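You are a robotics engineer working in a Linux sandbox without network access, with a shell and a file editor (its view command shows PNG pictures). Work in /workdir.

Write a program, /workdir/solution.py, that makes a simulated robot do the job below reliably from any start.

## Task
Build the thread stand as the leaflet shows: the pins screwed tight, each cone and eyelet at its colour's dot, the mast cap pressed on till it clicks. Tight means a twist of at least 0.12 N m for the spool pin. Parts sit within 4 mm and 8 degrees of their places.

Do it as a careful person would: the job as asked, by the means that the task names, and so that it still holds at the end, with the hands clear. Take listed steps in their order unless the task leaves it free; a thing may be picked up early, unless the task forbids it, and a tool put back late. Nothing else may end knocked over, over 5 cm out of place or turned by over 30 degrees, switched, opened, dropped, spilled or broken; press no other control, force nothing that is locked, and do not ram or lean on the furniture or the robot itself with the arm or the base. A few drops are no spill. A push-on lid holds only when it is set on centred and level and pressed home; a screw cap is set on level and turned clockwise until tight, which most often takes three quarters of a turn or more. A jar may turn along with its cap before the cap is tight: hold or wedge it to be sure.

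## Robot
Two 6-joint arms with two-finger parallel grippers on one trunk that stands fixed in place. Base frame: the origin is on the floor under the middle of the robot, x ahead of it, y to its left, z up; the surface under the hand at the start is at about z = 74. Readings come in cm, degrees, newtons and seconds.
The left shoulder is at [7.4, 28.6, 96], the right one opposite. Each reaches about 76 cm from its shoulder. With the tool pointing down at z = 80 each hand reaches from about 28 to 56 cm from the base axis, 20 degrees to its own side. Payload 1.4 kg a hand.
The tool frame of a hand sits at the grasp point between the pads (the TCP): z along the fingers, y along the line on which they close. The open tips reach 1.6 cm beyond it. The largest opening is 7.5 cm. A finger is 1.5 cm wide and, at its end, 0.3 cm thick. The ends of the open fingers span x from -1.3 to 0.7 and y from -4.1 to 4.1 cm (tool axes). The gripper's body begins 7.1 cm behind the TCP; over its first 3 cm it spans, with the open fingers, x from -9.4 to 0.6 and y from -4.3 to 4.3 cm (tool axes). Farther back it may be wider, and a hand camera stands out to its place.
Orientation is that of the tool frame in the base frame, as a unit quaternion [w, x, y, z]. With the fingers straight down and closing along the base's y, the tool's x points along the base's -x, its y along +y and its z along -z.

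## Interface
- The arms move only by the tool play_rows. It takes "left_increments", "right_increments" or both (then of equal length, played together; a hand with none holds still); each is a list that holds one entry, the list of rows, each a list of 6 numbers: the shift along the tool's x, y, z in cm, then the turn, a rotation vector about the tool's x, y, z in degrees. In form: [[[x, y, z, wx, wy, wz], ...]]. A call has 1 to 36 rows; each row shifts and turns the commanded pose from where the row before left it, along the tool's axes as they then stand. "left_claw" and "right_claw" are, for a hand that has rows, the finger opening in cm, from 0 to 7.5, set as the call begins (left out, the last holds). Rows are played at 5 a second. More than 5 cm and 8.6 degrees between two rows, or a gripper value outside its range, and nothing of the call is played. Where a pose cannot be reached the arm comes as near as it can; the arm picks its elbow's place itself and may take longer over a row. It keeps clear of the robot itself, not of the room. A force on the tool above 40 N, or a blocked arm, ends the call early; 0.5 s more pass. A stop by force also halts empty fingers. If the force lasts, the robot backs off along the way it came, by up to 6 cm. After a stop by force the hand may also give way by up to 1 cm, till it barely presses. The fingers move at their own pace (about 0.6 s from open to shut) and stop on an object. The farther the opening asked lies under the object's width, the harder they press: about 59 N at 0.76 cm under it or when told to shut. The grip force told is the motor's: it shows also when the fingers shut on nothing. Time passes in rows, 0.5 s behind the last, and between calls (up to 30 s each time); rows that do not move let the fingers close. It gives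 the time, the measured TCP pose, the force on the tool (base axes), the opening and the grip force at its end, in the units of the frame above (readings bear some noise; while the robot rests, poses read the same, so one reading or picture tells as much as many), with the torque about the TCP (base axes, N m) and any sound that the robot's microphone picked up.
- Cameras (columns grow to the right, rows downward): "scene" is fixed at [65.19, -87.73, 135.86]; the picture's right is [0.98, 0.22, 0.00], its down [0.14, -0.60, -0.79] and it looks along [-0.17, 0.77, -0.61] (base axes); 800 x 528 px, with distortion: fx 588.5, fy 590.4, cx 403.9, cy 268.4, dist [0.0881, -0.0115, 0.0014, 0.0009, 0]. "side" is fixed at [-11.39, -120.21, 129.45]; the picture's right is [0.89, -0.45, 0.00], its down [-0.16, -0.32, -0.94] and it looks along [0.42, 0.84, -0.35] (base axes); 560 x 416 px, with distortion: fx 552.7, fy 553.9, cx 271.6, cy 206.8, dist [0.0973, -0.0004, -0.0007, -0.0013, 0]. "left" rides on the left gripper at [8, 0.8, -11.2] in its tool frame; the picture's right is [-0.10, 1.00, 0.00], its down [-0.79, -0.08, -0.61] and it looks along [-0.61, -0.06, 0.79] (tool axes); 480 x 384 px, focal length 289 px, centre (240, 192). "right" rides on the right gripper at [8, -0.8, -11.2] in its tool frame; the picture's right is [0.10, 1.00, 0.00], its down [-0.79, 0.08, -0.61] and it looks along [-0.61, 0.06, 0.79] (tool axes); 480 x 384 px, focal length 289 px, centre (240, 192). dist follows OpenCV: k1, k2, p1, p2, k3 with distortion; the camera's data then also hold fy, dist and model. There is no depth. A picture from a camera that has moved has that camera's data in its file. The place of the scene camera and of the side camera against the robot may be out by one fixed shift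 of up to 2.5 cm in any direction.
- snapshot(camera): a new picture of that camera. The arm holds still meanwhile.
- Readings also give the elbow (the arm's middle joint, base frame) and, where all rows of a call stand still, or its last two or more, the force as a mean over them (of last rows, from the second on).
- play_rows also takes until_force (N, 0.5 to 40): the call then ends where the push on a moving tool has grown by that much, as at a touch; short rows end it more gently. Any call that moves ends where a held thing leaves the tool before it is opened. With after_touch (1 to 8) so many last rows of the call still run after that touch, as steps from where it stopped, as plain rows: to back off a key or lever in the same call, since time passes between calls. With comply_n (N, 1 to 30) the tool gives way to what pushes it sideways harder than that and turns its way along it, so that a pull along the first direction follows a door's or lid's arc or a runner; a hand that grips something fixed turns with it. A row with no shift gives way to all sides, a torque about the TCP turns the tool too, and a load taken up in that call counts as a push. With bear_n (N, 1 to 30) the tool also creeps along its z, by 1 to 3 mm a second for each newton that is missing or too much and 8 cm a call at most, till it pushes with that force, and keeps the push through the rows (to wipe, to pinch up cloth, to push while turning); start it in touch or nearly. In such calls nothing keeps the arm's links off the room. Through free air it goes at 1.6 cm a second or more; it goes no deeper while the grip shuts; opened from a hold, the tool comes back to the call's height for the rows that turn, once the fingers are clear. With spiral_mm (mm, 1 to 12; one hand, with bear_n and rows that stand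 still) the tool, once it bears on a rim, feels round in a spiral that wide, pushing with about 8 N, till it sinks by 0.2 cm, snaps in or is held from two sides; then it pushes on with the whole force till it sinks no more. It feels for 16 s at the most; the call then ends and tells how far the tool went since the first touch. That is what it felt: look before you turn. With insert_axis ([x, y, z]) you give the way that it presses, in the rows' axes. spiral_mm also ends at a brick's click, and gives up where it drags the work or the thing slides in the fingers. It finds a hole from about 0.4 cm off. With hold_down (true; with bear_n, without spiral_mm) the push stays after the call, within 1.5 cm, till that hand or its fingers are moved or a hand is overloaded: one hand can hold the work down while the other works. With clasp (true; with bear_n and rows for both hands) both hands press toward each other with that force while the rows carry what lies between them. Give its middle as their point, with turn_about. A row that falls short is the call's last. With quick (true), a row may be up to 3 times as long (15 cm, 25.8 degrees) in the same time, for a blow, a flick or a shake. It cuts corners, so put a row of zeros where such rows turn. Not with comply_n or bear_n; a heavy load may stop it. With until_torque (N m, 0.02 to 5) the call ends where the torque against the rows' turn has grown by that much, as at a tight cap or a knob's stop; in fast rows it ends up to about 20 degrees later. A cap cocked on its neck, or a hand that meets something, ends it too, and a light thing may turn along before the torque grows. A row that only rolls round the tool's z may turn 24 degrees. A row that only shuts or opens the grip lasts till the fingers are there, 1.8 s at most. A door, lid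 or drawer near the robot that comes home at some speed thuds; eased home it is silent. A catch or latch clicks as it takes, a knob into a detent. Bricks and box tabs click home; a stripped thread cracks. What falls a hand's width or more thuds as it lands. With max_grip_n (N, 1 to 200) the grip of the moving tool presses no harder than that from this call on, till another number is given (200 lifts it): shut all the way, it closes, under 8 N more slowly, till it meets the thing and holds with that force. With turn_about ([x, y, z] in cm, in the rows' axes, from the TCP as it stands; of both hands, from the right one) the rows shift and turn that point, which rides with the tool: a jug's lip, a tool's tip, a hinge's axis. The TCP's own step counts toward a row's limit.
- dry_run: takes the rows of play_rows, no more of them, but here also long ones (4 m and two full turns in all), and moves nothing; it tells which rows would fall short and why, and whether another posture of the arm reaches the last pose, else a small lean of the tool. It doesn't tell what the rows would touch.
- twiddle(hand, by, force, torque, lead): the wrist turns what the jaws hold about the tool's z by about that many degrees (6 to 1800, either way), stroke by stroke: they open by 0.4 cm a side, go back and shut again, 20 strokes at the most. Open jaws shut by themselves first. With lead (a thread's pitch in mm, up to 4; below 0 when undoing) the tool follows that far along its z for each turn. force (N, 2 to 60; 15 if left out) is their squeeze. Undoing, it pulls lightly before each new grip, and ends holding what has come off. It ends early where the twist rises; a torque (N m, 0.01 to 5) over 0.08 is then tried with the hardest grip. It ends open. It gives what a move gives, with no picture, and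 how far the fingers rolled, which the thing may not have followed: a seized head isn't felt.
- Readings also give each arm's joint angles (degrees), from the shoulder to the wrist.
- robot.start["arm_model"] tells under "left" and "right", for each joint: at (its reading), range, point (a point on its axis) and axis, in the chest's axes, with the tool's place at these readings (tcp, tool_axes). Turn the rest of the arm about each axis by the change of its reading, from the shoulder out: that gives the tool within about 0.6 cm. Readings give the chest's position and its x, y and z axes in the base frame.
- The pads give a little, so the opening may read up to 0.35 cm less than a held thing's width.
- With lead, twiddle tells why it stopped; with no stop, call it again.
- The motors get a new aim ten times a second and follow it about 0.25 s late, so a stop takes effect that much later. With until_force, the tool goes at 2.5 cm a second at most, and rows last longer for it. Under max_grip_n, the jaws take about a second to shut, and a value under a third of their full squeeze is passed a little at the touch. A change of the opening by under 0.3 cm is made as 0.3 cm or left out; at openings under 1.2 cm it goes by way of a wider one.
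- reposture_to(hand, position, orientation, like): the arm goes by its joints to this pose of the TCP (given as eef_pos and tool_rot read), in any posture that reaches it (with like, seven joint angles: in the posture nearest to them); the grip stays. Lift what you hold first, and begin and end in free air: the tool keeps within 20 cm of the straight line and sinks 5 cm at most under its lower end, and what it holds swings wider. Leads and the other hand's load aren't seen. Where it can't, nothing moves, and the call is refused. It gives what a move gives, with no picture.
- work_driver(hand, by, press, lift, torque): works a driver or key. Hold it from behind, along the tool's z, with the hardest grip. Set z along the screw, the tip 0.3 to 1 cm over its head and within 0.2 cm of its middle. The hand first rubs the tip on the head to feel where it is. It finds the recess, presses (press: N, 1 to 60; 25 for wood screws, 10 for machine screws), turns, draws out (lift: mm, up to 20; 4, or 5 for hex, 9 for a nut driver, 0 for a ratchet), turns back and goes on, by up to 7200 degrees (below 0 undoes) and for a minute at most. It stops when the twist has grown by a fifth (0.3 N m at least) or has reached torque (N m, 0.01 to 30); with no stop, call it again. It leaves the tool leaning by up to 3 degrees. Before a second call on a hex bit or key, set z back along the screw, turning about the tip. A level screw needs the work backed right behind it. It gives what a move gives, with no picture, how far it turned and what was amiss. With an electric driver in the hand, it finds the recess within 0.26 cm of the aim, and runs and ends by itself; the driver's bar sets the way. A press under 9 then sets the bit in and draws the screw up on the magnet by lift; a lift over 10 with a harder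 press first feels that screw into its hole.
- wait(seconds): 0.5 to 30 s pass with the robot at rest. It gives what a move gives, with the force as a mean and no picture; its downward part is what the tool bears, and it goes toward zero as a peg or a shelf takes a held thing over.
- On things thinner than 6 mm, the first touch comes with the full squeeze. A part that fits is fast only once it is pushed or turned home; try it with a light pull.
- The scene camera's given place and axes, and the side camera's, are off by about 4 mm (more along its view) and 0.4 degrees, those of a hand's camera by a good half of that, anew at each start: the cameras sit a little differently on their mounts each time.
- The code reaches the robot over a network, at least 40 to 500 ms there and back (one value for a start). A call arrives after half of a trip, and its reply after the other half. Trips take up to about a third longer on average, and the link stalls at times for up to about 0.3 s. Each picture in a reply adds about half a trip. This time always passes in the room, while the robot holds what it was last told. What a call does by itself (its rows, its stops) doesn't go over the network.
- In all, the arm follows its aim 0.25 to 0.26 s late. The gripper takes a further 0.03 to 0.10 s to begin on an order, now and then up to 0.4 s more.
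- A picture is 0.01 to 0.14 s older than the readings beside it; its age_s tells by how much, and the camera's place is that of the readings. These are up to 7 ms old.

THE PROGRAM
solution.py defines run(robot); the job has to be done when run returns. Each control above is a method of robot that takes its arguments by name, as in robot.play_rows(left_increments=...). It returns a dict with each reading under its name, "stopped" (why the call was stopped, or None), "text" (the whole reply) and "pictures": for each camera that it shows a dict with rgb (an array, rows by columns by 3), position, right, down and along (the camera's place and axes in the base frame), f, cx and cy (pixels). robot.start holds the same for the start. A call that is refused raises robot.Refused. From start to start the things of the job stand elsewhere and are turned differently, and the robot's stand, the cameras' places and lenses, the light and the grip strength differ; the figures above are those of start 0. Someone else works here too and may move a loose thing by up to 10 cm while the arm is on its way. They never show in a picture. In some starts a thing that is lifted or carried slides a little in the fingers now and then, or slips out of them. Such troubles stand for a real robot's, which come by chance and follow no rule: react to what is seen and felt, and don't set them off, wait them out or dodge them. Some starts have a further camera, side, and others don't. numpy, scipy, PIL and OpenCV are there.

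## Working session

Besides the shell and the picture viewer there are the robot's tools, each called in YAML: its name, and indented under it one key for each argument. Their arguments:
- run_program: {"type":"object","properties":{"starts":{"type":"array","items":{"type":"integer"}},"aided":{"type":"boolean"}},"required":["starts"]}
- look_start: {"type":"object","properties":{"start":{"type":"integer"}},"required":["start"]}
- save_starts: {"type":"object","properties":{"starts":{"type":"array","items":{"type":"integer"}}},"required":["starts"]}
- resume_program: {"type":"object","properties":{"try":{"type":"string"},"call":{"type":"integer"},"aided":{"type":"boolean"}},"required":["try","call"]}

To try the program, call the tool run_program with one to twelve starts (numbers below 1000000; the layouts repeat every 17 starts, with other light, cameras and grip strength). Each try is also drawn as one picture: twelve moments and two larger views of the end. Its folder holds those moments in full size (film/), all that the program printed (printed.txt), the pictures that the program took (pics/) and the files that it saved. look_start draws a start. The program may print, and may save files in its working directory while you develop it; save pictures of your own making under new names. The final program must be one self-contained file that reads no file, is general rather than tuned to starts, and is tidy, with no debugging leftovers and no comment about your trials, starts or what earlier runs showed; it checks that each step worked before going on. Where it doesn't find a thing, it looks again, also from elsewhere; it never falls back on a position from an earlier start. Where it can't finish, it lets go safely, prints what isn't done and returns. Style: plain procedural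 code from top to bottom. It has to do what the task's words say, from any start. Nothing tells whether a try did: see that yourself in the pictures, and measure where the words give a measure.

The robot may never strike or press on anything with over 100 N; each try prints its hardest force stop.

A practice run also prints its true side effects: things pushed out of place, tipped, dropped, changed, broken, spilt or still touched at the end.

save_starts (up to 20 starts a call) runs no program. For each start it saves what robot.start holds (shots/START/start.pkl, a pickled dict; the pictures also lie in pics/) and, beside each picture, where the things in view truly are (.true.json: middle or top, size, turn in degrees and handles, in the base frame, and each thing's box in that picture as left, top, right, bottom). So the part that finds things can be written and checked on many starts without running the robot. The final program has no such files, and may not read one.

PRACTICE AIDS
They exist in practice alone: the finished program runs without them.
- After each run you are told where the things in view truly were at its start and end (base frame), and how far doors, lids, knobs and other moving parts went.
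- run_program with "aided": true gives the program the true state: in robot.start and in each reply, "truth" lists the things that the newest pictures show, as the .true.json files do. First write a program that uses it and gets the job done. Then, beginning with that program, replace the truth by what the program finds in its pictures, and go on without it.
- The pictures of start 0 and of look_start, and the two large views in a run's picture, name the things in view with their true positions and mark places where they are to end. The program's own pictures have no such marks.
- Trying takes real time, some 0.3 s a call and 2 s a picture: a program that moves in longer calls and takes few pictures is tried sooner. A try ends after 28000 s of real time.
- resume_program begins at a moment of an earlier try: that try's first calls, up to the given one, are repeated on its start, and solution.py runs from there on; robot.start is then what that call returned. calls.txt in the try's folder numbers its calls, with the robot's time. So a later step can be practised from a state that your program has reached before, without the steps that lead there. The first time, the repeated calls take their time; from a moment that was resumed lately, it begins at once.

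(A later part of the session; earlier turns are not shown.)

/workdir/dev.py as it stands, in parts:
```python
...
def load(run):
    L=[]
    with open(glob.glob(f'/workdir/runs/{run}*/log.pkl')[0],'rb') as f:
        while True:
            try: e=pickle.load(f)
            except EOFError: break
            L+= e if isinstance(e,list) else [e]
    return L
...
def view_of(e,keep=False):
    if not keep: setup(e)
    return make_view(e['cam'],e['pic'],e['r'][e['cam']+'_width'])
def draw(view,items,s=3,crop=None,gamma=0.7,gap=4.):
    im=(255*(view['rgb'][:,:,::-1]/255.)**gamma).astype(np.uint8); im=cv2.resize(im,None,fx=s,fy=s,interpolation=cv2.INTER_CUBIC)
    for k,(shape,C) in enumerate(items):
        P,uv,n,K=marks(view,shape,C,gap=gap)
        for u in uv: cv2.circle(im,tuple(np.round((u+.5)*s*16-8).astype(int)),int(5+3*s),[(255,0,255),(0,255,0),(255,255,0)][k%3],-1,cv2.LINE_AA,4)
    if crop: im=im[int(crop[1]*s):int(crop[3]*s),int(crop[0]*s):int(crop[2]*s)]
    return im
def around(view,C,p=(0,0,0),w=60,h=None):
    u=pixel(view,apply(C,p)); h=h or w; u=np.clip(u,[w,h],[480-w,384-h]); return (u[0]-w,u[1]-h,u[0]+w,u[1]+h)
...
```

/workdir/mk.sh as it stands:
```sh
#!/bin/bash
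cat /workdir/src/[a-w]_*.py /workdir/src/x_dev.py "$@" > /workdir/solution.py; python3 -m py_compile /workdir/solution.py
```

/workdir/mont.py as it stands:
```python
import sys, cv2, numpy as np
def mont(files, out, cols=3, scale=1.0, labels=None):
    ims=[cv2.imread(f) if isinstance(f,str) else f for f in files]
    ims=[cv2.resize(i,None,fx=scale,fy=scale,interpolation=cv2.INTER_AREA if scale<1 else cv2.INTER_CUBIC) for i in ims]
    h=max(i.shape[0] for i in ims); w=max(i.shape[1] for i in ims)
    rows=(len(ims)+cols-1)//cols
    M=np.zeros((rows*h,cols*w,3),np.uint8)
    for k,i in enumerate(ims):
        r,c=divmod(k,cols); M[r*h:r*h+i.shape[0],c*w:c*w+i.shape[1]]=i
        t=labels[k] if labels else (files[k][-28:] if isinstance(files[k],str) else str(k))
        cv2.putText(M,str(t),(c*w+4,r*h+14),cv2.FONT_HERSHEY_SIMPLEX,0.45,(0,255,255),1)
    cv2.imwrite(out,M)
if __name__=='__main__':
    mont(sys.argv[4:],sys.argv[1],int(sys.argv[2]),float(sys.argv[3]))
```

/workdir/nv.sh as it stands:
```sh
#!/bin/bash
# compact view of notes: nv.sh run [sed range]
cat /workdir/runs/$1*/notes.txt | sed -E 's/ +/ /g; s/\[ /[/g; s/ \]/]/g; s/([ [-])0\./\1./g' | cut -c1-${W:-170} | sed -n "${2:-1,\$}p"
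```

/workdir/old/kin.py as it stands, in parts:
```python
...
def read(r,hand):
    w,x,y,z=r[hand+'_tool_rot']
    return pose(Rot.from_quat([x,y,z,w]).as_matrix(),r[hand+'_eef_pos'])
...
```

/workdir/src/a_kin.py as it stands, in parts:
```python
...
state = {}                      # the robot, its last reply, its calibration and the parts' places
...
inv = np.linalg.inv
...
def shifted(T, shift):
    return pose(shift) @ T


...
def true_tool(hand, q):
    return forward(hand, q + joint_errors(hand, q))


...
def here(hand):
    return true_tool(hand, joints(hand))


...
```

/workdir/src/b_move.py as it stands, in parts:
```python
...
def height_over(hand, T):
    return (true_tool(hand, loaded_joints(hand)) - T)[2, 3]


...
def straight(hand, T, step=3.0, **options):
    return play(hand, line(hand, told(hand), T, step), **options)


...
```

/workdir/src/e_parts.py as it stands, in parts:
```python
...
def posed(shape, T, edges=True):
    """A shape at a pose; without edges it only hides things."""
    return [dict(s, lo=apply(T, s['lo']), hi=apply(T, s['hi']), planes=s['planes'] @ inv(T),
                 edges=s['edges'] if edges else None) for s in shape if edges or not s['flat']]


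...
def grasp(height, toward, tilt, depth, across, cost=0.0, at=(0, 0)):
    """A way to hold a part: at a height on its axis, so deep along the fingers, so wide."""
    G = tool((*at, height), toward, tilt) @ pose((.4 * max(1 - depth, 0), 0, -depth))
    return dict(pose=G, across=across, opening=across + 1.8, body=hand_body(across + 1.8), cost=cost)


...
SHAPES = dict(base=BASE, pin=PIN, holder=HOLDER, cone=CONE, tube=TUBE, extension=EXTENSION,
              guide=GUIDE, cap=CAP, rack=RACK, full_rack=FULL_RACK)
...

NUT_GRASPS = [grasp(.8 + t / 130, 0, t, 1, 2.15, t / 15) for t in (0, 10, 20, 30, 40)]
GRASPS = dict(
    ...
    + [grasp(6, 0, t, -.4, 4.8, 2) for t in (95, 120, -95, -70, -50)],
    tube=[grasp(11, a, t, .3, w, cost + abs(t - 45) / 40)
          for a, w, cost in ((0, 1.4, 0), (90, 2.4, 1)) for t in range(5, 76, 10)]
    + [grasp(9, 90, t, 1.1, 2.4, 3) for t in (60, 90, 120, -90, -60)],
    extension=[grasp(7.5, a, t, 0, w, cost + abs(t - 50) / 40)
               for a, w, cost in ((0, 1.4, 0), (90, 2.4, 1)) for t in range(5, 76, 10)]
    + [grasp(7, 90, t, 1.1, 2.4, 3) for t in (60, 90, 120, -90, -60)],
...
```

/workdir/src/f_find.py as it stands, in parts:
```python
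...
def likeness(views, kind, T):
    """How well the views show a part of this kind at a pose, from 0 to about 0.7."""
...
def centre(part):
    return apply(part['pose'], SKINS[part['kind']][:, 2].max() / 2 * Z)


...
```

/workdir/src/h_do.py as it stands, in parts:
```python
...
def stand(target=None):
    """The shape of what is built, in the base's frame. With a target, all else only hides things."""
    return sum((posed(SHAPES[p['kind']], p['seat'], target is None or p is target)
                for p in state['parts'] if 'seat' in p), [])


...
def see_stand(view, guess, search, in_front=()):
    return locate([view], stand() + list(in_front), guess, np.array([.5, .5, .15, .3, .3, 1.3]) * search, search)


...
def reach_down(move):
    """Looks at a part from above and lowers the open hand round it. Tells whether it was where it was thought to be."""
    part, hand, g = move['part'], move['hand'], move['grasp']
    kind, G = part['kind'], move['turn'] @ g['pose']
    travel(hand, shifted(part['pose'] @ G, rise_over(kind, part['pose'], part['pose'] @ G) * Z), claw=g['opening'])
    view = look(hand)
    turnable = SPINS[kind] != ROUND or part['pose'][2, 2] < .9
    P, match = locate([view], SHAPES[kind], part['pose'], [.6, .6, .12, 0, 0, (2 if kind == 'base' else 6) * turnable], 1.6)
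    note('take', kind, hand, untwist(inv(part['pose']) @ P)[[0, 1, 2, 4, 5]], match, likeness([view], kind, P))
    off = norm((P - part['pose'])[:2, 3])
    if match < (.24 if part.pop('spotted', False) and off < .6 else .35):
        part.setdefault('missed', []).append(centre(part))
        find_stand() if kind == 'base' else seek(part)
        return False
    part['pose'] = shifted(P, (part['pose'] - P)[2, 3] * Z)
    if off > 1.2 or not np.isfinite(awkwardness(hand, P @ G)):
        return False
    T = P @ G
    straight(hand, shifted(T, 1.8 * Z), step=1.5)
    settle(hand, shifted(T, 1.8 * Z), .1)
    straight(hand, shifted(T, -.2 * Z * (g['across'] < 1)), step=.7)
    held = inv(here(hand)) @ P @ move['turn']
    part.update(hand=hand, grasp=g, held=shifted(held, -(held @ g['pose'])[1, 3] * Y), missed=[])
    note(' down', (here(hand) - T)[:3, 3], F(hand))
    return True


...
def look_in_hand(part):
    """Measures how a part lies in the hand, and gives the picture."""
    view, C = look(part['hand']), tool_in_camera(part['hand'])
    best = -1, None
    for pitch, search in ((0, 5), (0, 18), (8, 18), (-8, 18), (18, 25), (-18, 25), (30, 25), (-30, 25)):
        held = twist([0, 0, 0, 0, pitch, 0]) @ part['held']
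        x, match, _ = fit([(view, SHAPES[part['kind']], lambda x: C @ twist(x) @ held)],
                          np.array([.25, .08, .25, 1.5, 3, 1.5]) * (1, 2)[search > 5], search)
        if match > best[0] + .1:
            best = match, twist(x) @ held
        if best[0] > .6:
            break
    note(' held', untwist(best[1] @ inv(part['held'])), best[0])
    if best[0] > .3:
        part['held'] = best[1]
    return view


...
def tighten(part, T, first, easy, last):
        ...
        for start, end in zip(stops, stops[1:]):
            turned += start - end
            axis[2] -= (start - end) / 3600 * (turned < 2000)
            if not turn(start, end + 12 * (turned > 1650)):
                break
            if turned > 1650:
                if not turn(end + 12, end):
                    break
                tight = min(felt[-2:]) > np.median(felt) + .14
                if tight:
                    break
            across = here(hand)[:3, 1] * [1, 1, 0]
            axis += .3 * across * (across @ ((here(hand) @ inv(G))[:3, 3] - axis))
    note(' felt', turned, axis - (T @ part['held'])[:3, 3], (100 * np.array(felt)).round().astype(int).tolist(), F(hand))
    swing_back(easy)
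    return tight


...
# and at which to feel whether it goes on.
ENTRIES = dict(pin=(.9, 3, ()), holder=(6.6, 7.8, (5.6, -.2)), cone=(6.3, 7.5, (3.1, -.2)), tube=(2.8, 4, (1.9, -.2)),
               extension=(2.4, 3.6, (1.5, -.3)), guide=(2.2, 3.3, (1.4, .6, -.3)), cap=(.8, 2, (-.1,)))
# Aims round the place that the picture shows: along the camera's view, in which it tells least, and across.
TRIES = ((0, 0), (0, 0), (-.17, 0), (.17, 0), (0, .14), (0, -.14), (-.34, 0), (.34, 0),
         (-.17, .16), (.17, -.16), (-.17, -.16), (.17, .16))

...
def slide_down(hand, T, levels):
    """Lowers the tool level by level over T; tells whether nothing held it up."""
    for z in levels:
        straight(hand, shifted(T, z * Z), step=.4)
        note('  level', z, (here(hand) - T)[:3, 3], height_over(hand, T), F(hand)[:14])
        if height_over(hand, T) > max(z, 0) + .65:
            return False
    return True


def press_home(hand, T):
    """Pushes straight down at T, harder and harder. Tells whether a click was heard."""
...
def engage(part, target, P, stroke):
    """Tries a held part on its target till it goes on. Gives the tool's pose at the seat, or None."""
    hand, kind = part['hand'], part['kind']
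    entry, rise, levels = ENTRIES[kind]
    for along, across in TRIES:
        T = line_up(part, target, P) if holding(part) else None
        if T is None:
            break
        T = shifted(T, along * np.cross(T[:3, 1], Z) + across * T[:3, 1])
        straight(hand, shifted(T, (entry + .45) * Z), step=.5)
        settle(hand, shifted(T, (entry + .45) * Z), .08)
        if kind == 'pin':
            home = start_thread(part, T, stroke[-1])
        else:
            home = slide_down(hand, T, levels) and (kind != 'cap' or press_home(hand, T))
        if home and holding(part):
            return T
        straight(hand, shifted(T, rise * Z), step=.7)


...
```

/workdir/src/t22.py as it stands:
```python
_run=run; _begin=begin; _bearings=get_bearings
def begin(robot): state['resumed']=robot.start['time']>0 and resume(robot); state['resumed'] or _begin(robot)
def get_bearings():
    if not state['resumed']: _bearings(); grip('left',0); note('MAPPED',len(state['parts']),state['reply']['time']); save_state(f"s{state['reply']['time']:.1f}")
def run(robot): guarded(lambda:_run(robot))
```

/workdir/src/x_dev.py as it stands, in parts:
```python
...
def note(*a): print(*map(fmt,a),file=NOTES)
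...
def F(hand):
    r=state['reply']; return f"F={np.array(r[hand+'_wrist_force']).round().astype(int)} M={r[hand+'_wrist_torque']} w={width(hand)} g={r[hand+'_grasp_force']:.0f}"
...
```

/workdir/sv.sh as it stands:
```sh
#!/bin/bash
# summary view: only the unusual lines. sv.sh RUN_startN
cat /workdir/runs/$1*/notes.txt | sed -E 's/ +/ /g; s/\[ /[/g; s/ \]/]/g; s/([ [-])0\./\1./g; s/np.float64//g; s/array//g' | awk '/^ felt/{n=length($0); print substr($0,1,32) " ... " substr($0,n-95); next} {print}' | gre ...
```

```bash
cd /workdir; cat > q22.py <<'E'
from dev import *
import dev
dev.note=print
run=sys.argv[1]; L=load(run); ims=[];nm=[]
for i in eval(sys.argv[2]):
    e=L[i]; v=view_of(e); state['parts']=e['parts']; state['base']=e['parts'][0]; part=[p for p in e['parts'] if 'held' in p][0]
    dev.look=lambda h:v; dev.look_in_hand(part); T=true_tool(v['hand'],v['q']); B=state['base']['pose']
    in_front=posed(SHAPES[part['kind']],inv(B)@T@part['held'],False); seen,m=see_stand(v,B,1,in_front)
    tp=[t for t in e['truth'] or [] if t['name'].split()[-1] in(part['kind'],'base')]
    print('est',centre(dict(part,pose=T@part['held'])),'axis',(T@part['held'])[:3,2],'base',seen[:3,3],[(t['centre'],t['tilt']) for t in tp])
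    C=inv(v['eye'])@T@part['held']; box_=around(v,C,(0,0,0),42,42)
    ims+= [draw(v,[],5,box_),draw(v,[(SHAPES[part['kind']],C),(stand()+in_front,inv(v['eye'])@seen)],5,box_,gap=3.),draw(v,[(SHAPES[part['kind']],C)],1.7,(120,0,367,247))]; nm+=[str(i)]*3
mont(ims,'v/a.png',3,1,nm)
E
python3 q22.py 033_start35 "[86,92]"
```

```text
 held [-0.08 -0.   -0.    0.09  0.37 -0.06] 0.86764705
est [ 52.75 -14.96  85.98] axis [0.01 0.01 1.  ] base [ 56.98 -13.51  74.03] [([57.0, -13.5, 76.2], 0), ([52.9, -14.8, 86.0], 0)]
 held [-0.02 -0.01  0.02 -0.02  0.19  0.08] 0.9489051
est [ 52.83 -14.66  85.85] axis [ 0. -0.  1.] base [ 56.9  -13.26  74.11] [([57.0, -13.5, 76.2], 0), ([53.1, -14.7, 85.8], 1)]
```

View /workdir/v/a.png

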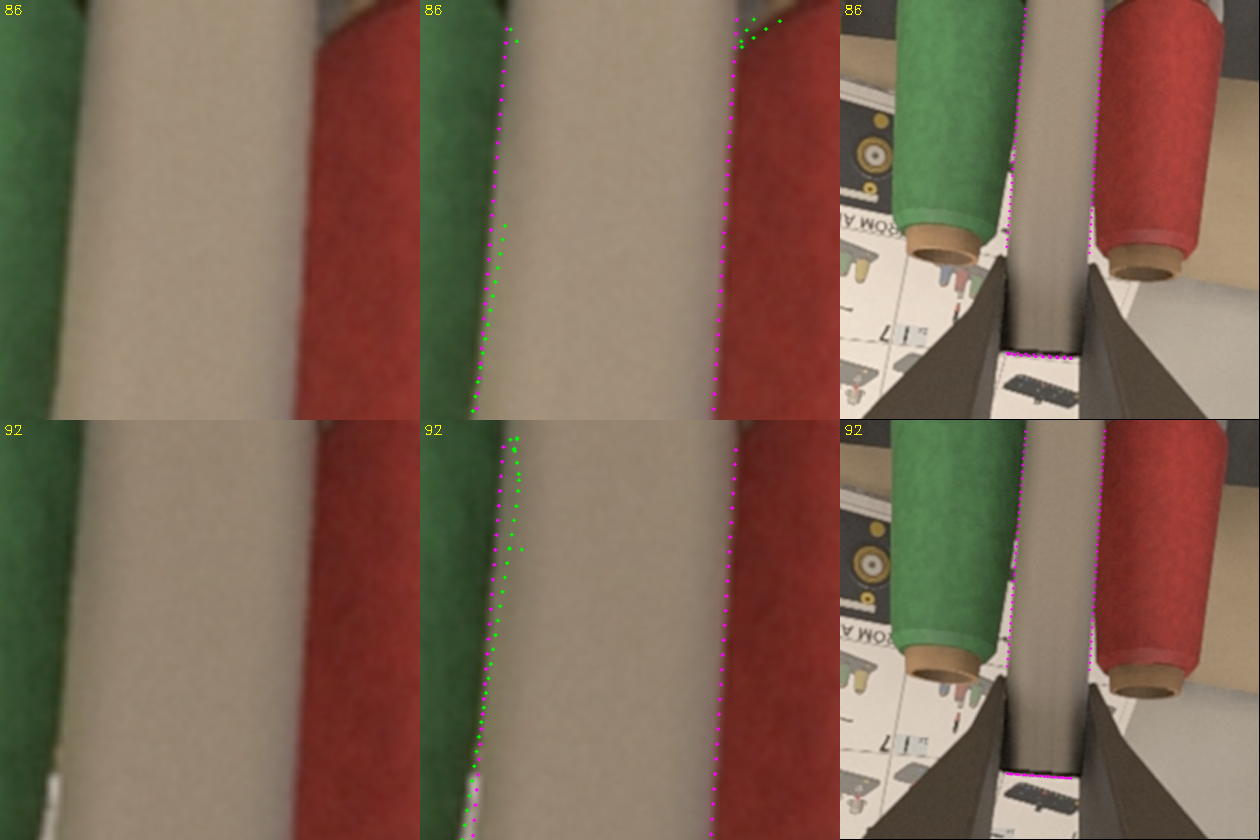

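```bash
cd /workdir && python3 - <<'E'
p='src/e_parts.py'; s=open(p).read()
s=s.replace('''    tube=[grasp(11, a, t, .3, w, cost + abs(t - 45) / 40)
          for a, w, cost in ((0, 1.4, 0), (90, 2.4, 1)) for t in range(5, 76, 10)]
''','''    tube=[grasp(h, a, t, .3, w, cost + abs(t - 35) / 40 + 3 * (t > steepest))
          for h, steepest in ((11, 25), (8.5, 35), (6.5, 45))
          for a, w, cost in ((0, 1.4, 0), (90, 2.4, 1)) for t in range(5, 76, 10)]
''')
s=s.replace('''    extension=[grasp(7.5, a, t, 0, w, cost + abs(t - 50) / 40)
               for a, w, cost in''','''    extension=[grasp(h, a, t, 0, w, cost + abs(t - 45) / 40 + 3 * (t > steepest))
               for h, steepest in ((7.5, 35), (5.7, 55)) for a, w, cost in''')
s=s.replace("NUT_GRASPS = [","# The mast's pieces are best held so that the hand's camera sees their foot: not beyond a steepest tilt.\nNUT_GRASPS = [")
open(p,'w').write(s)
p='src/h_do.py'; s=open(p).read()
s=s.replace("                tight = min(felt[-2:]) > np.median(felt) + .14\n","""                rises = np.sort(felt)[::-1] - np.median(felt)
                tight = rises[3] > .13 or rises[1] > .13 and rises[0] > .2
""")
s=s.replace("        if match > best[0] + .1:\n","        if match > (max(best[0] + .15, .55) if pitch else best[0] + .1):\n")
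s=s.replace('''    if match < (.24 if part.pop('spotted', False) and off < .6 else .35):
''','''    if likeness([view], kind, P) < (.2 if part.pop('spotted', False) and off < .6 else .3):
''')
s=s.replace("2 if kind == 'base' else 6) * turnable], 1.6)","2 if kind == 'base' else 6) * turnable], 2)")
s=s.replace("holder=(6.6, 7.8, (5.6, -.2)), cone=(6.3, 7.5, (3.1, -.2))","holder=(6.6, 7.8, (5.6, 4.5, 3.4, 2.3, 1.1, -.2)),\n               cone=(6.3, 7.5, (5.2, 3.1, 1.5, -.2))")
s=s.replace('''    """Lowers the tool level by level over T; tells whether nothing held it up."""
    for z in levels:
        straight(hand, shifted(T, z * Z), step=.4)
        note('  level', z, (here(hand) - T)[:3, 3], height_over(hand, T), F(hand)[:14])
        if height_over(hand, T) > max(z, 0) + .65:
            return False
    return True
''','''    """Lowers the tool level by level over T; tells the last level that it reached before anything held it up."""
    reached = np.inf
    for z in levels:
        straight(hand, shifted(T, z * Z), step=.4)
        if height_over(hand, T) > max(z, 0) + .65:
            note('  BLOCKED', z, (here(hand) - T)[:3, 3], height_over(hand, T), F(hand)[:14])
            break
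        reached = z
    return reached
''')
s=s.replace('''            home = slide_down(hand, T, levels) and (kind != 'cap' or press_home(hand, T))
''','''            home = slide_down(hand, T, levels) <= SLIDES_FROM.get(kind, 0) and (kind != 'cap' or press_home(hand, T))
''')
s=s.replace("# Aims round the place","SLIDES_FROM = dict(holder=5.6, cone=3.1)        # from here on these find their seats by their own weight\n# Aims round the place")
s=s.replace("(-.17, .16), (.17, -.16), (-.17, -.16), (.17, .16))","(-.17, .16), (.17, -.16), (-.17, -.16), (.17, .16), (-.5, 0), (.5, 0))")
open(p,'w').write(s)
E
grep -B3 -A3 'take guide.* 0.31 ' runs/0[23]*/notes.txt | cut -c1-140 | head -8; ./mk.sh src/t22.py; cat p5.py | head -30
```

```text
runs/027_start32/notes.txt-DONE extension t=1471.2 real=1778 None
runs/027_start32/notes.txt-move 10.59 False [32.19 -1.53 74.7 ] [44.  31.5 74. ] 1.00 [-0.94  1.82]
runs/027_start32/notes.txt-   [58 take t=1486]
runs/027_start32/notes.txt:take guide left [-0.01  0.71 -0.   -0.    0.   -4.86] 0.31 0.28
runs/027_start32/notes.txt- down [0.15 0.05 0.07] F=[ 0 -1  1] M=[0.06, -0.05, 0.04] w=3.64 g=0
runs/027_start32/notes.txt- shut F=[0 1 3] M=[0.01, 0.0, 0.02] w=1.75 g=45
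runs/027_start32/notes.txt-   [59 look_in_hand t=1499]
from p2 import *
for s in sys.argv[1:]:
    load_s(s); base=state['base']; t=time.time()
    for _ in range(16):
        if overreach(base['pose'])<=0: break
        cost,hand,g,way,inw=best_pull(); print(' ',round(cost,1),hand,g['across'],round(np.degrees(np.arccos(-g['pose'][2,2]))),way,[(p['kind'],centre(p)[:2].round().tolist()) for p in inw])
        if inw:
            length = (overreach(base['pose']) + 9) / norm(way)
            m=plan_move(inw[0],keep_off=np.concatenate([points_of([base]) + share * way for share in np.linspace(0, length, 4)])); inw[0]['pose']=m['place']; print('   ->',m['place'][:3,3],m['cost'])
        else: base['pose']=shifted(base['pose'],way*.85)
    ENT=ENTRIES; print(int(s)%17,base['pose'][:2,3],f'{time.time()-t:.0f}s')
    import p2; p2.best_stroke=lambda P,f=best_stroke:(f(P)[1:] or None)
    print(dry()); p2.best_stroke=best_stroke
```

run_program:
  starts: [36,38,39,40,41,42]
  aided: true

```text
start 36: the program ran to its end; ended at 2107 s after 1063 calls; force stops 0; side effects: none; picture: runs/034_start36/film.png
truly, at the start (base frame, cm): thread stand base middle [54.5, -8.5, 76.2], turned -81.0 degrees; cone holder middle [37.6, 20.9, 76.2], turned -60.0 degrees; thread cone middle [56.2, -45.7, 79.5], turned -140.0 degrees; cone holder middle [49.5, 21.2, 76.2], turned 3.0 degrees; thread cone middle [38.7, -42.9, 79.5], turned -98.0 degrees; cone holder middle [29.8, 39.0, 76.2], turned -5.0 degrees; thread cone middle [70.0, -34.8, 79.5], turned -19.0 degrees; cone holder middle [61.3, 23.7, 76.2], turned -102.0 degrees; thread cone middle [51.9, -31.7, 79.5], turned -40.0 degrees; mast tube middle [28.2, -38.6, 81.0], turned -73.0 degrees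; mast extension middle [30.1, -44.7, 81.1], turned -73.0 degrees; thread guide middle [35.3, -8.7, 74.7], turned 87.0 degrees; spool pin middle [29.0, 10.4, 74.7], turned -53.0 degrees; spool pin middle [27.6, 20.8, 74.7], turned -168.0 degrees; spool pin middle [31.3, 32.2, 74.7], turned -175.0 degrees; spool pin middle [47.5, 43.0, 74.7], turned -74.0 degrees
truly, at the end (base frame, cm): thread stand base middle [54.2, -8.5, 76.2], turned -82.0 degrees; cone holder middle [52.9, -4.6, 79.2], turned -98.0 degrees; thread cone middle [51.7, 3.4, 82.8], turned -74.0 degrees; cone holder middle [51.8, 3.4, 79.2], turned -3.0 degrees; thread cone middle [52.9, -4.5, 82.8], turned -75.0 degrees; cone holder middle [55.2, -20.5, 79.2], turned 53.0 degrees; thread cone middle [53.9, -12.6, 82.8], turned 5.0 degrees; cone holder middle [54.0, -12.6, 79.2], turned -154.0 degrees; thread cone middle [55.2, -20.5, 82.8], turned -33.0 degrees; mast tube middle [58.6, -7.9, 81.8], turned -82.0 degrees; mast extension middle [51.0, -8.1, 76.3], turned 80.0 degrees; thread guide middle [35.3, -8.7, 74.7], turned 87.0 degrees; spool pin middle [55.1, -20.5, 79.6], turned 128.0 degrees; spool pin middle [54.0, -12.6, 79.6], turned 78.0 degrees; spool pin middle [52.9, -4.6, 79.6], turned 143.0 degrees; mast cap middle [40.6, -3.1, 74.9], turned -87.0 degrees
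Stopped: there is no room to work
Not done: 1 x extension, 1 x guide, 1 x cap

start 38: the program ran to its end; ended at 1875 s after 936 calls; force stops 0; side effects: none; picture: runs/034_start38/film.png
truly, at the start (base frame, cm): thread stand base middle [52.1, 2.9, 76.2], turned -84.0 degrees; cone holder middle [53.4, 37.4, 76.2], turned 85.0 degrees; thread cone middle [65.6, -32.5, 79.5], turned 102.0 degrees; cone holder middle [37.8, 38.9, 76.2], turned -44.0 degrees; thread cone middle [44.5, -43.8, 79.5], turned -108.0 degrees; cone holder middle [57.2, 48.5, 76.2], turned -159.0 degrees; thread cone middle [61.6, -22.1, 79.5], turned -80.0 degrees; cone holder middle [63.3, 29.8, 76.2], turned 43.0 degrees; thread cone middle [52.6, -26.0, 79.5], turned 151.0 degrees; mast tube middle [35.9, -31.3, 81.0], turned -90.0 degrees; mast extension middle [35.8, -37.7, 81.1], turned -90.0 degrees; thread guide middle [37.3, -13.6, 74.7], turned 86.0 degrees; spool pin middle [37.6, 19.2, 74.7], turned -91.0 degrees; spool pin middle [28.7, 22.1, 74.7], turned -131.0 degrees; spool pin middle [44.1, 29.4, 74.7], turned 31.0 degrees; spool pin middle [46.1, 43.6, 74.7], turned -97.0 degrees
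truly, at the end (base frame, cm): thread stand base middle [52.3, 2.8, 76.2], turned -83.0 degrees; cone holder middle [51.1, 6.7, 79.2], turned 61.0 degrees; thread cone middle [50.2, 14.5, 82.8], turned 169.0 degrees; cone holder middle [50.2, 14.6, 79.2], turned -68.0 degrees; thread cone middle [51.2, 6.7, 82.8], turned -56.0 degrees; cone holder middle [52.0, -1.3, 79.2], turned 144.0 degrees; thread cone middle [51.9, -1.2, 82.8], turned -74.0 degrees; cone holder middle [52.9, -9.2, 79.2], turned -12.0 degrees; thread cone middle [52.9, -9.2, 82.8], turned 172.0 degrees; mast tube middle [63.4, 6.5, 75.6], turned 85.0 degrees; mast extension middle [35.8, -37.8, 81.1], turned -90.0 degrees; thread guide middle [37.3, -13.6, 74.7], turned 86.0 degrees; spool pin middle [52.0, -1.3, 79.6], turned 141.0 degrees; spool pin middle [50.2, 14.6, 79.6], turned 160.0 degrees; spool pin middle [52.9, -9.2, 79.6], turned 114.0 degrees; spool pin middle [51.1, 6.7, 79.6], turned 151.0 degrees
Stopped: there is no room to work
Not done: 1 x tube, 1 x extension, 1 x guide, 1 x cap

start 39: the program ran to its end; ended at 1195 s after 598 calls; force stops 1, the hardest at 57 N; side effects: ts pin2 on the floor; picture: runs/034_start39/film.png
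truly, at the start (base frame, cm): thread stand base middle [56.0, -3.0, 76.2], turned -87.0 degrees; cone holder middle [42.8, 34.5, 76.2], turned -78.0 degrees; thread cone middle [73.6, -44.8, 79.5], turned 18.0 degrees; cone holder middle [53.2, 25.4, 76.2], turned 106.0 degrees; thread cone middle [60.1, -38.3, 79.5], turned 73.0 degrees; cone holder middle [69.4, 6.7, 76.2], turned -133.0 degrees; thread cone middle [61.0, -27.9, 79.5], turned 44.0 degrees; cone holder middle [67.5, 42.2, 76.2], turned -126.0 degrees; thread cone middle [48.0, -29.1, 79.5], turned 53.0 degrees; mast tube middle [37.6, -30.5, 81.0], turned -94.0 degrees; mast extension middle [37.2, -36.9, 81.1], turned -94.0 degrees; thread guide middle [39.8, -4.0, 74.7], turned -67.0 degrees; spool pin middle [40.6, 14.8, 74.7], turned 119.0 degrees; spool pin middle [44.1, 26.2, 78.0], turned -53.0 degrees; spool pin middle [38.3, 24.2, 74.7], turned 35.0 degrees; spool pin middle [51.2, 43.7, 74.7], turned 138.0 degrees
truly, at the end (base frame, cm): thread stand base middle [52.4, -5.0, 76.2], turned -86.0 degrees; cone holder middle [42.8, 34.5, 76.2], turned -78.0 degrees; thread cone middle [73.6, -44.8, 79.5], turned 18.0 degrees; cone holder middle [48.8, 45.1, 76.2], turned 132.0 degrees; thread cone middle [60.1, -38.3, 79.5], turned 73.0 degrees; cone holder middle [69.4, 6.7, 76.2], turned -133.0 degrees; thread cone middle [61.0, -27.9, 79.5], turned 44.0 degrees; cone holder middle [67.5, 42.2, 76.2], turned -126.0 degrees; thread cone middle [48.0, -29.1, 79.5], turned 53.0 degrees; mast tube middle [37.6, -30.5, 81.0], turned -94.0 degrees; mast extension middle [37.2, -36.9, 81.1], turned -94.0 degrees; thread guide middle [52.7, 35.5, 74.7], turned -30.0 degrees; spool pin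 middle [50.8, 7.0, 79.6], turned -136.0 degrees; spool pin middle [52.4, 27.6, 74.8], turned -90.0 degrees; spool pin middle [54.1, 29.8, 4.0], turned -74.0 degrees; spool pin middle [51.4, -1.0, 79.6], turned 145.0 degrees
Stopped: there is no room to work
Not done: 2 x pin, 4 x holder, 4 x cone, 1 x tube, 1 x extension, 1 x guide, 1 x cap

start 40: the program ran to its end; ended at 1750 s after 984 calls; force stops 0; side effects: none; picture: runs/034_start40/film.png
truly, at the start (base frame, cm): thread stand base middle [59.7, -6.9, 76.2], turned -91.0 degrees; cone holder middle [78.5, 24.8, 76.2], turned 115.0 degrees; thread cone middle [59.1, -29.2, 79.5], turned -6.0 degrees; cone holder middle [45.0, 6.8, 76.2], turned 82.0 degrees; thread cone middle [53.3, -47.2, 79.5], turned -7.0 degrees; cone holder middle [55.9, 37.8, 76.2], turned -115.0 degrees; thread cone middle [69.5, -32.5, 79.5], turned -94.0 degrees; cone holder middle [43.7, 44.1, 76.2], turned -53.0 degrees; thread cone middle [51.5, -30.0, 79.5], turned -175.0 degrees; mast tube middle [42.2, -32.5, 81.0], turned -80.0 degrees; mast extension middle [43.3, -38.8, 81.1], turned -80.0 degrees; thread guide middle [40.1, -11.7, 74.7], turned -75.0 degrees; spool pin middle [55.3, 18.2, 74.7], turned -6.0 degrees; spool pin middle [48.1, 25.1, 74.7], turned -90.0 degrees; spool pin middle [38.5, 20.5, 74.7], turned -19.0 degrees; spool pin middle [36.0, 29.9, 74.7], turned -87.0 degrees
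truly, at the end (base frame, cm): thread stand base middle [54.8, -7.7, 76.2], turned -91.0 degrees; cone holder middle [78.5, 24.8, 76.2], turned 115.0 degrees; thread cone middle [59.1, -29.2, 79.5], turned -6.0 degrees; cone holder middle [57.7, 27.0, 76.2], turned 112.0 degrees; thread cone middle [53.3, -47.2, 79.5], turned -7.0 degrees; cone holder middle [54.6, -4.1, 84.9], turned -154.0 degrees; thread cone middle [69.5, -32.5, 79.5], turned -94.0 degrees; cone holder middle [54.2, 4.3, 79.2], turned -97.0 degrees; thread cone middle [51.5, -30.0, 79.5], turned -175.0 degrees; mast tube middle [42.2, -32.5, 81.0], turned -80.0 degrees; mast extension middle [43.3, -38.8, 81.1], turned -80.0 degrees; thread guide middle [40.1, -11.7, 74.7], turned -75.0 degrees; spool pin middle [54.0, -11.7, 79.6], turned 157.0 degrees; spool pin middle [54.1, 4.3, 79.6], turned 167.0 degrees; spool pin middle [53.9, -19.7, 79.6], turned 174.0 degrees; spool pin middle [54.0, -3.7, 79.6], turned -126.0 degrees
Stopped: the holder can't be found
Not done: 3 x holder, 4 x cone, 1 x tube, 1 x extension, 1 x guide, 1 x cap

start 41: the program ran to its end; ended at 1943 s after 929 calls; force stops 0; side effects: none; picture: runs/034_start41/film.png
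truly, at the start (base frame, cm): thread stand base middle [47.7, -8.0, 76.2], turned -94.0 degrees; cone holder middle [56.4, 23.2, 76.2], turned -176.0 degrees; thread cone middle [60.0, -47.0, 79.5], turned 135.0 degrees; cone holder middle [30.7, 24.5, 76.2], turned -80.0 degrees; thread cone middle [41.2, -44.5, 79.5], turned -11.0 degrees; cone holder middle [51.7, 36.3, 76.2], turned 179.0 degrees; thread cone middle [53.9, -36.0, 79.5], turned 13.0 degrees; cone holder middle [61.7, -11.5, 76.2], turned -70.0 degrees; thread cone middle [45.4, -31.2, 79.5], turned -75.0 degrees; mast tube middle [29.8, -38.3, 81.0], turned -66.0 degrees; mast extension middle [32.4, -44.2, 81.1], turned -66.0 degrees; thread guide middle [30.1, -12.0, 74.7], turned -124.0 degrees; spool pin middle [33.3, 5.7, 74.7], turned -40.0 degrees; spool pin middle [27.6, 14.5, 74.7], turned 40.0 degrees; spool pin middle [37.2, 13.6, 74.7], turned 2.0 degrees; spool pin middle [33.1, 35.1, 74.7], turned 25.0 degrees
truly, at the end (base frame, cm): thread stand base middle [47.6, -8.0, 76.2], turned -94.0 degrees; cone holder middle [47.2, -3.9, 79.2], turned 149.0 degrees; thread cone middle [47.9, 4.1, 82.8], turned -153.0 degrees; cone holder middle [46.6, -11.9, 79.2], turned -112.0 degrees; thread cone middle [47.3, -3.9, 82.8], turned 12.0 degrees; cone holder middle [47.8, 4.1, 79.2], turned 146.0 degrees; thread cone middle [46.6, -11.8, 82.8], turned 40.0 degrees; cone holder middle [46.0, -19.9, 79.2], turned -87.0 degrees; thread cone middle [46.1, -19.9, 82.8], turned -63.0 degrees; mast tube middle [52.0, -8.3, 81.8], turned 86.0 degrees; mast extension middle [52.0, -8.3, 92.0], turned 86.0 degrees; thread guide middle [61.1, -8.9, 74.7], turned -93.0 degrees; spool pin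 middle [47.7, 4.0, 79.6], turned 119.0 degrees; spool pin middle [46.5, -11.9, 79.6], turned -40.0 degrees; spool pin middle [45.9, -19.9, 79.6], turned 109.0 degrees; spool pin middle [47.1, -3.9, 79.6], turned 137.0 degrees
Stopped: there is no room to work
Not done: 1 x guide, 1 x cap

start 42: the program ran to its end; ended at 1103 s after 600 calls; force stops 0; side effects: none; picture: runs/034_start42/film.png
truly, at the start (base frame, cm): thread stand base middle [54.1, -18.2, 76.2], turned 76.0 degrees; cone holder middle [38.6, 5.1, 76.2], turned 75.0 degrees; thread cone middle [74.9, -45.0, 79.5], turned -2.0 degrees; cone holder middle [72.7, 11.2, 76.2], turned 140.0 degrees; thread cone middle [61.0, -51.0, 79.5], turned 125.0 degrees; cone holder middle [44.3, 32.9, 76.2], turned -126.0 degrees; thread cone middle [60.2, -41.4, 79.5], turned 94.0 degrees; cone holder middle [62.2, 6.1, 76.2], turned -135.0 degrees; thread cone middle [47.6, -47.8, 79.5], turned -126.0 degrees; mast tube middle [35.1, -43.3, 81.0], turned -97.0 degrees; mast extension middle [34.3, -49.6, 81.1], turned -97.0 degrees; thread guide middle [34.9, -14.0, 74.7], turned -94.0 degrees; spool pin middle [48.4, 4.2, 74.7], turned -24.0 degrees; spool pin middle [46.5, 18.6, 74.7], turned -88.0 degrees; spool pin middle [37.2, 17.1, 74.7], turned -168.0 degrees; spool pin middle [30.8, 29.9, 74.7], turned -146.0 degrees
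truly, at the end (base frame, cm): thread stand base middle [54.0, -18.1, 76.2], turned 76.0 degrees; cone holder middle [38.6, 5.1, 76.2], turned 75.0 degrees; thread cone middle [74.9, -45.0, 79.5], turned -2.0 degrees; cone holder middle [72.7, 11.2, 76.2], turned 140.0 degrees; thread cone middle [61.0, -51.0, 79.5], turned 125.0 degrees; cone holder middle [44.3, 32.9, 76.2], turned -126.0 degrees; thread cone middle [39.5, 17.8, 79.5], turned 153.0 degrees; cone holder middle [57.8, 18.1, 76.2], turned -120.0 degrees; thread cone middle [47.6, -47.8, 79.5], turned -126.0 degrees; mast tube middle [35.1, -43.3, 81.0], turned -97.0 degrees; mast extension middle [34.3, -49.6, 81.1], turned -97.0 degrees; thread guide middle [34.9, -14.0, 74.7], turned -94.0 degrees; spool pin middle [45.4, 3.1, 78.0], turned 164.0 degrees; spool pin middle [55.7, -14.4, 79.6], turned 131.0 degrees; spool pin middle [57.6, -6.6, 79.6], turned -129.0 degrees; spool pin middle [53.8, -22.1, 79.6], turned 110.0 degrees
Stopped: there is no room to work
Not done: 1 x pin, 4 x holder, 4 x cone, 1 x tube, 1 x extension, 1 x guide, 1 x cap
```

```bash
cd /workdir
for s in 36 38; do echo == $s; W=125 ./nv.sh 034_start$s | awk '/DONE cone/{n++} n>=4{print}' | grep -vE '^ +\[|down' | sed -E 's/ M$//; s/array//' | head -27; done
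```

```text
== 36
DONE cone t=1901.3 real=2258 (([-.11, .06, .]), 5.0, 0)
move 7.39 True [28. -39. 81.] [59. -8. 76.] 25
take tube right [.07 -.33 -.07 -. -1.28] .83 .52
 held [-.23 . .13 .1 .62 .04] .70
 target [-.32 .55 .03] .76 [-.32 .46 .02] .74
 held [-.07 .01 .03 -.17 -1.25 .] .88
 target [-.25 .44 .12] .75 [-.25 .36 .12] .72
 sits [-.19 -.09 .13 .01] .80 [.01 -.03 .] .81
DONE tube t=1943.2 real=2323 (([.01, .06, -.05]), -81.0, 0)
move 4.38 True [30. -45. 81.] [59. -8. 86.] 45
take extension right [-.07 -.13 -.04 -. -6.88] .90 .57
move 4.00 True [30. -45. 81.] [59. -8. 86.] 35
take extension right [.02 .08 -.04 -. -3.41] .84 .58
 held [-.02 .02 .06 -.1 .69 .06] .78
 target [-.1 -.01 -.02] .88 [-.1 -.01 -.02] .88
 BLOCKED 1.50 [.12 .16 2.05] 2.22 F=[4 3 11]
 held [-.02 .01 .09 -.02 -.25 -.] .80
 target [-.02 .09 -.01] .84 [-.02 .09 -.01] .84
 BLOCKED 1.50 [.12 .11 2.08] 2.29 F=[-4 -2 4]
 held [-.02 . .06 -.08 -.29 -.03] .80
 target [-.08 .07 -.01] .80 [-.08 .07 -.01] .74
 BLOCKED 1.50 [.3 .18 2.05] 2.22 F=[6 2 6] M=[-
 held [-.02 -. -.01 .05 .85 .03] .82
 target [.08 .05 -.] .80 [.09 .05 -.01] .85
 BLOCKED 1.50 [.14 .12 2.32] 2.57 F=[8 3 7] M=[-
 held [-.02 . .02 -.08 -.41 -.04] .80
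 target [.05 .02 -.] .73 [.05 .02 -.] .80
== 38
DONE cone t=1721.7 real=2136 (([.07, .23, .]), 169.0, 0)
move 12.23 True [36. -31. 81.] [57. 3. 76.] 45
take tube right [-.02 -.27 -.07 . -13.75] .77 .51
 held [-.06 .02 .24 -.06 -2.19 .15] .85
 target [.2 .14 -.02] .63 [.2 .14 -.02] .00
 BLOCKED 1.90 [.22 .12 2.59] 2.86 F=[0 1 6] M=[-
 held [-.01 .01 .03 .35 .69 -.36] .90
 target [.15 .12 -.02] .55 [.15 .12 -.02] .00
 BLOCKED 1.90 [.34 .22 2.63] 2.85 F=[6 5 5] M=[-
 held [-.03 .01 -.03 .14 1.81 -.17] .90
 target [.13 .26 .05] .55 [.13 .26 .05] .00
 BLOCKED 1.90 [.29 .15 2.56] 2.69 F=[0 1 5] M=[-
 held [-.03 . .01 .03 1.19 -.02] .97
 target [.13 .27 .03] .54 [.13 .27 .03] .00
 BLOCKED 1.90 [.18 .01 2.6] 2.84 F=[0 1 5] M=[-
 held [-.01 . -.02 -.01 .81 .] .96
 target [.15 .22 .03] .54 [.15 .22 .03] .00
 BLOCKED 1.90 [.34 .16 2.66] 2.87 F=[4 3 5] M=[-
 held [-.01 -. -.05 -.01 1.05 -.] .92
 target [.07 .37 .08] .51 [.07 .37 .08] .00
 BLOCKED 1.90 [.35 .12 2.61] 2.82 F=[0 0 5] M=[-
 held [.01 . . -.01 .82 .] .95
 target [.16 .19 .09] .57 [.16 .19 .09] .00
 BLOCKED 1.90 [.22 .22 2.64] 2.84 F=[0 -1 4]
 held [-.01 -. -. -.01 .64 .02] .93
 target [.08 .3 .06] .62 [.08 .3 .06] .00
 BLOCKED 1.90 [.34 .12 2.61] 2.75 F=[0 0 4] M=[-
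```

```bash
cd /workdir && G='^(DONE|MAPPED|spot|stand|aside|pull|DROP|stroke|move|take| !!| pull| set)' W=135 ./sv.sh 034_start39 | head -60
```

```text
MAPPED 18 149.10
pull -.17 right 3.25 [-4.4 -2.2 -.] ['guide'] 2.42
aside guide 7.45 [40.26 -3.82 74.7] [53. 36. 74.]
take guide left [-.02 .06 .01 -. .02] .89 .64
 set [.04 -.16 .11] F=[1 0 0] M=[-.02, .02, -.01] w=1.73 g=41
pull -2.17 right 3.25 [-4.4 -2.2 -.] [] 2.42
take base right [.03 .06 .1 . -.16] .85 .56
 pulled [-4.13 -1.96 1.74] F=[15 9 -11] M=[-.47, .22, -.09] w=3.3 g=60
stand [([.13, .05, .01, -.13, .06, .46], .93), ([.19, .05, .03, -.18, -.15, .15], .94)]
DONE base t=236.3 real=570 (([-.08, .08, .]), -87.0, 0)
stroke right 20.00 100 55 -35
move 12.07 False [44. 26. 78.] [40. 4. 74.] 66
take pin right [.86 1.38 . -. .] .81 .25
spot pin [([44.3, 26.2, 77.9], 1.0, .29), ([41.4, 25.5, 74.8], -.1, .11), ([46.1, 25.1, 74.8], -.1, .1)]
move 12.06 False [44. 26. 78.] [40. 4. 74.] 66
take pin right [.59 1.4 .02 . .] .74 .23
spot pin [([44.2, 26.2, 77.9], 1.0, .18), ([41.4, 26.0, 74.8], -.1, .11), ([46.0, 25.0, 74.8], -.1, .11)]
move 12.06 False [44. 26. 78.] [40. 4. 74.] 66
take pin right [.76 1.52 -. . .] .63 .25
spot pin [([41.3, 25.3, 74.8], -.1, .11), ([46.0, 25.0, 74.8], -.1, .11), ([44.3, 26.2, 77.9], 1.0, .1)]
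spot pin [([46.3, 7.1, 74.8], -.1, .46), ([51.8, 10.9, 74.8], -.1, .37), ([53.8, -20.7, 74.8], -.1, .34)]
move 14.41 False [51. 44. 75.] [40. . 74.] 66
take pin left [.05 . .04 -.68 .08] .49 .77
 set [.2 .12 -.09] F=[0 0 -4] M=[-.04, -.05, -.02] w=0.5 g=37
move 5.52 True [40. . 78.] [52. -1. 76.] 20
take pin right [.11 .25 -. . -.] .86 .51
 !! 452.80 {'stopped': 'stopped in row 4 (right hand): the held thing left the tool; the commanded pose is now the measured one', 'stop
DROPPED pin [39.77 .09 78.13] F=[0 1 0] M=[.02, -.01, .0] w=0.48 g=48
spot pin [([39.6, -.2, 77.9], 1.0, .43), ([48.7, 8.5, 74.8], -.1, .27), ([50.2, 9.4, 74.8], -.1, .23)]
move 5.52 True [40. -. 78.] [52. -1. 76.] 20
take pin right [-.06 .05 . . -.] .79 .49
 pull [-.27 .26 1.02] F=[5 5 -12] M=[-.07, -.06, .05] w=2.06 g=36
DONE pin t=765.8 real=1091 (([-.13, .04, .12]), 144.0, 0)
stroke left 10.00 85 -30 -145
move 12.50 False [41. 15. 75.] [44. 18. 74.] 52
take pin left [-.19 .04 .4 -.47 .06] .62 .73
 set [.04 -.1 -.01] F=[-3 6 4] M=[-.05, .06, -.02] w=0.46 g=37
move 4.63 True [44. 18. 78.] [51. 7. 76.] 10
take pin left [-1.28 .03 . . .] .78 .51
move 4.63 True [45. 19. 78.] [51. 7. 76.] 10
take pin left [-.03 .05 -. . .] .72 .53
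 pull [-.04 -.06 .8] F=[-13 5 -14] M=[.15, -.02, .07] w=2.11 g=34
DONE pin t=1023.2 real=1349 (([-.24, .05, .12]), -136.0, 0)
stroke right 10.00 140 25 -90
move 21.56 False [38. 24. 75.] [45. 26. 75.] 97
take pin left [-.34 -.03 -.1 2.02 -.25] .61 .73
 !! 1035.20 {'stopped': 'stopped in row 3 (left hand): the force on the tool passed its limit at 57 N (the readings are from after the 
DROPPED pin [35.52 20.77 75.04] F=[-2 1 5] M=[.15, -.13, -.01] w=0.0 g=27
spot pin [([36.5, 26.0, 74.8], -.1, .55), ([43.8, 26.6, 77.9], 1.0, .45), ([46.0, 26.0, 74.8], -.1, .3)]
move 21.60 False [37. 26. 75.] [45. 26. 75.] 97
take pin left [.09 -.01 .08 .05 -.01] .60 .71
 !! 1059.60 {'heard': 'thud'}
DROPPED pin [33.14 24.23 75.21] F=[1 2 9] M=[.09, -.1, .01] w=0.0 g=4
spot pin [([48.9, 27.0, 74.8], -.1, .29), ([47.0, 27.1, 77.9], 1.0, .2), ([49.4, 25.0, 74.8], -.1, .17)]
move 22.32 False [49. 27. 75.] [45. 26. 75.] 117
take pin left [.03 .11 .87 4.62 -.57] .61 .58
 !! 1084.50 {'stopped': 'stopped in row 4 (left hand): the held thing left the tool; the commanded pose is now the measured one', 'stop
DROPPED pin [45.93 27.08 79.49] F=[-1 1 0] M=[-.01, -.01, .0] w=0.0 g=45
spot pin [([50.7, 23.8, 74.8], -.1, .21), ([50.0, 24.6, 74.8], -.1, .21), ([55.0, 21.3, 74.8], -.1, .19)]
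spot pin [([51.7, 10.7, 74.8], -.1, .45), ([46.3, 7.0, 74.8], -.1, .43), ([48.4, 7.6, 74.8], -.1, .36)]
```

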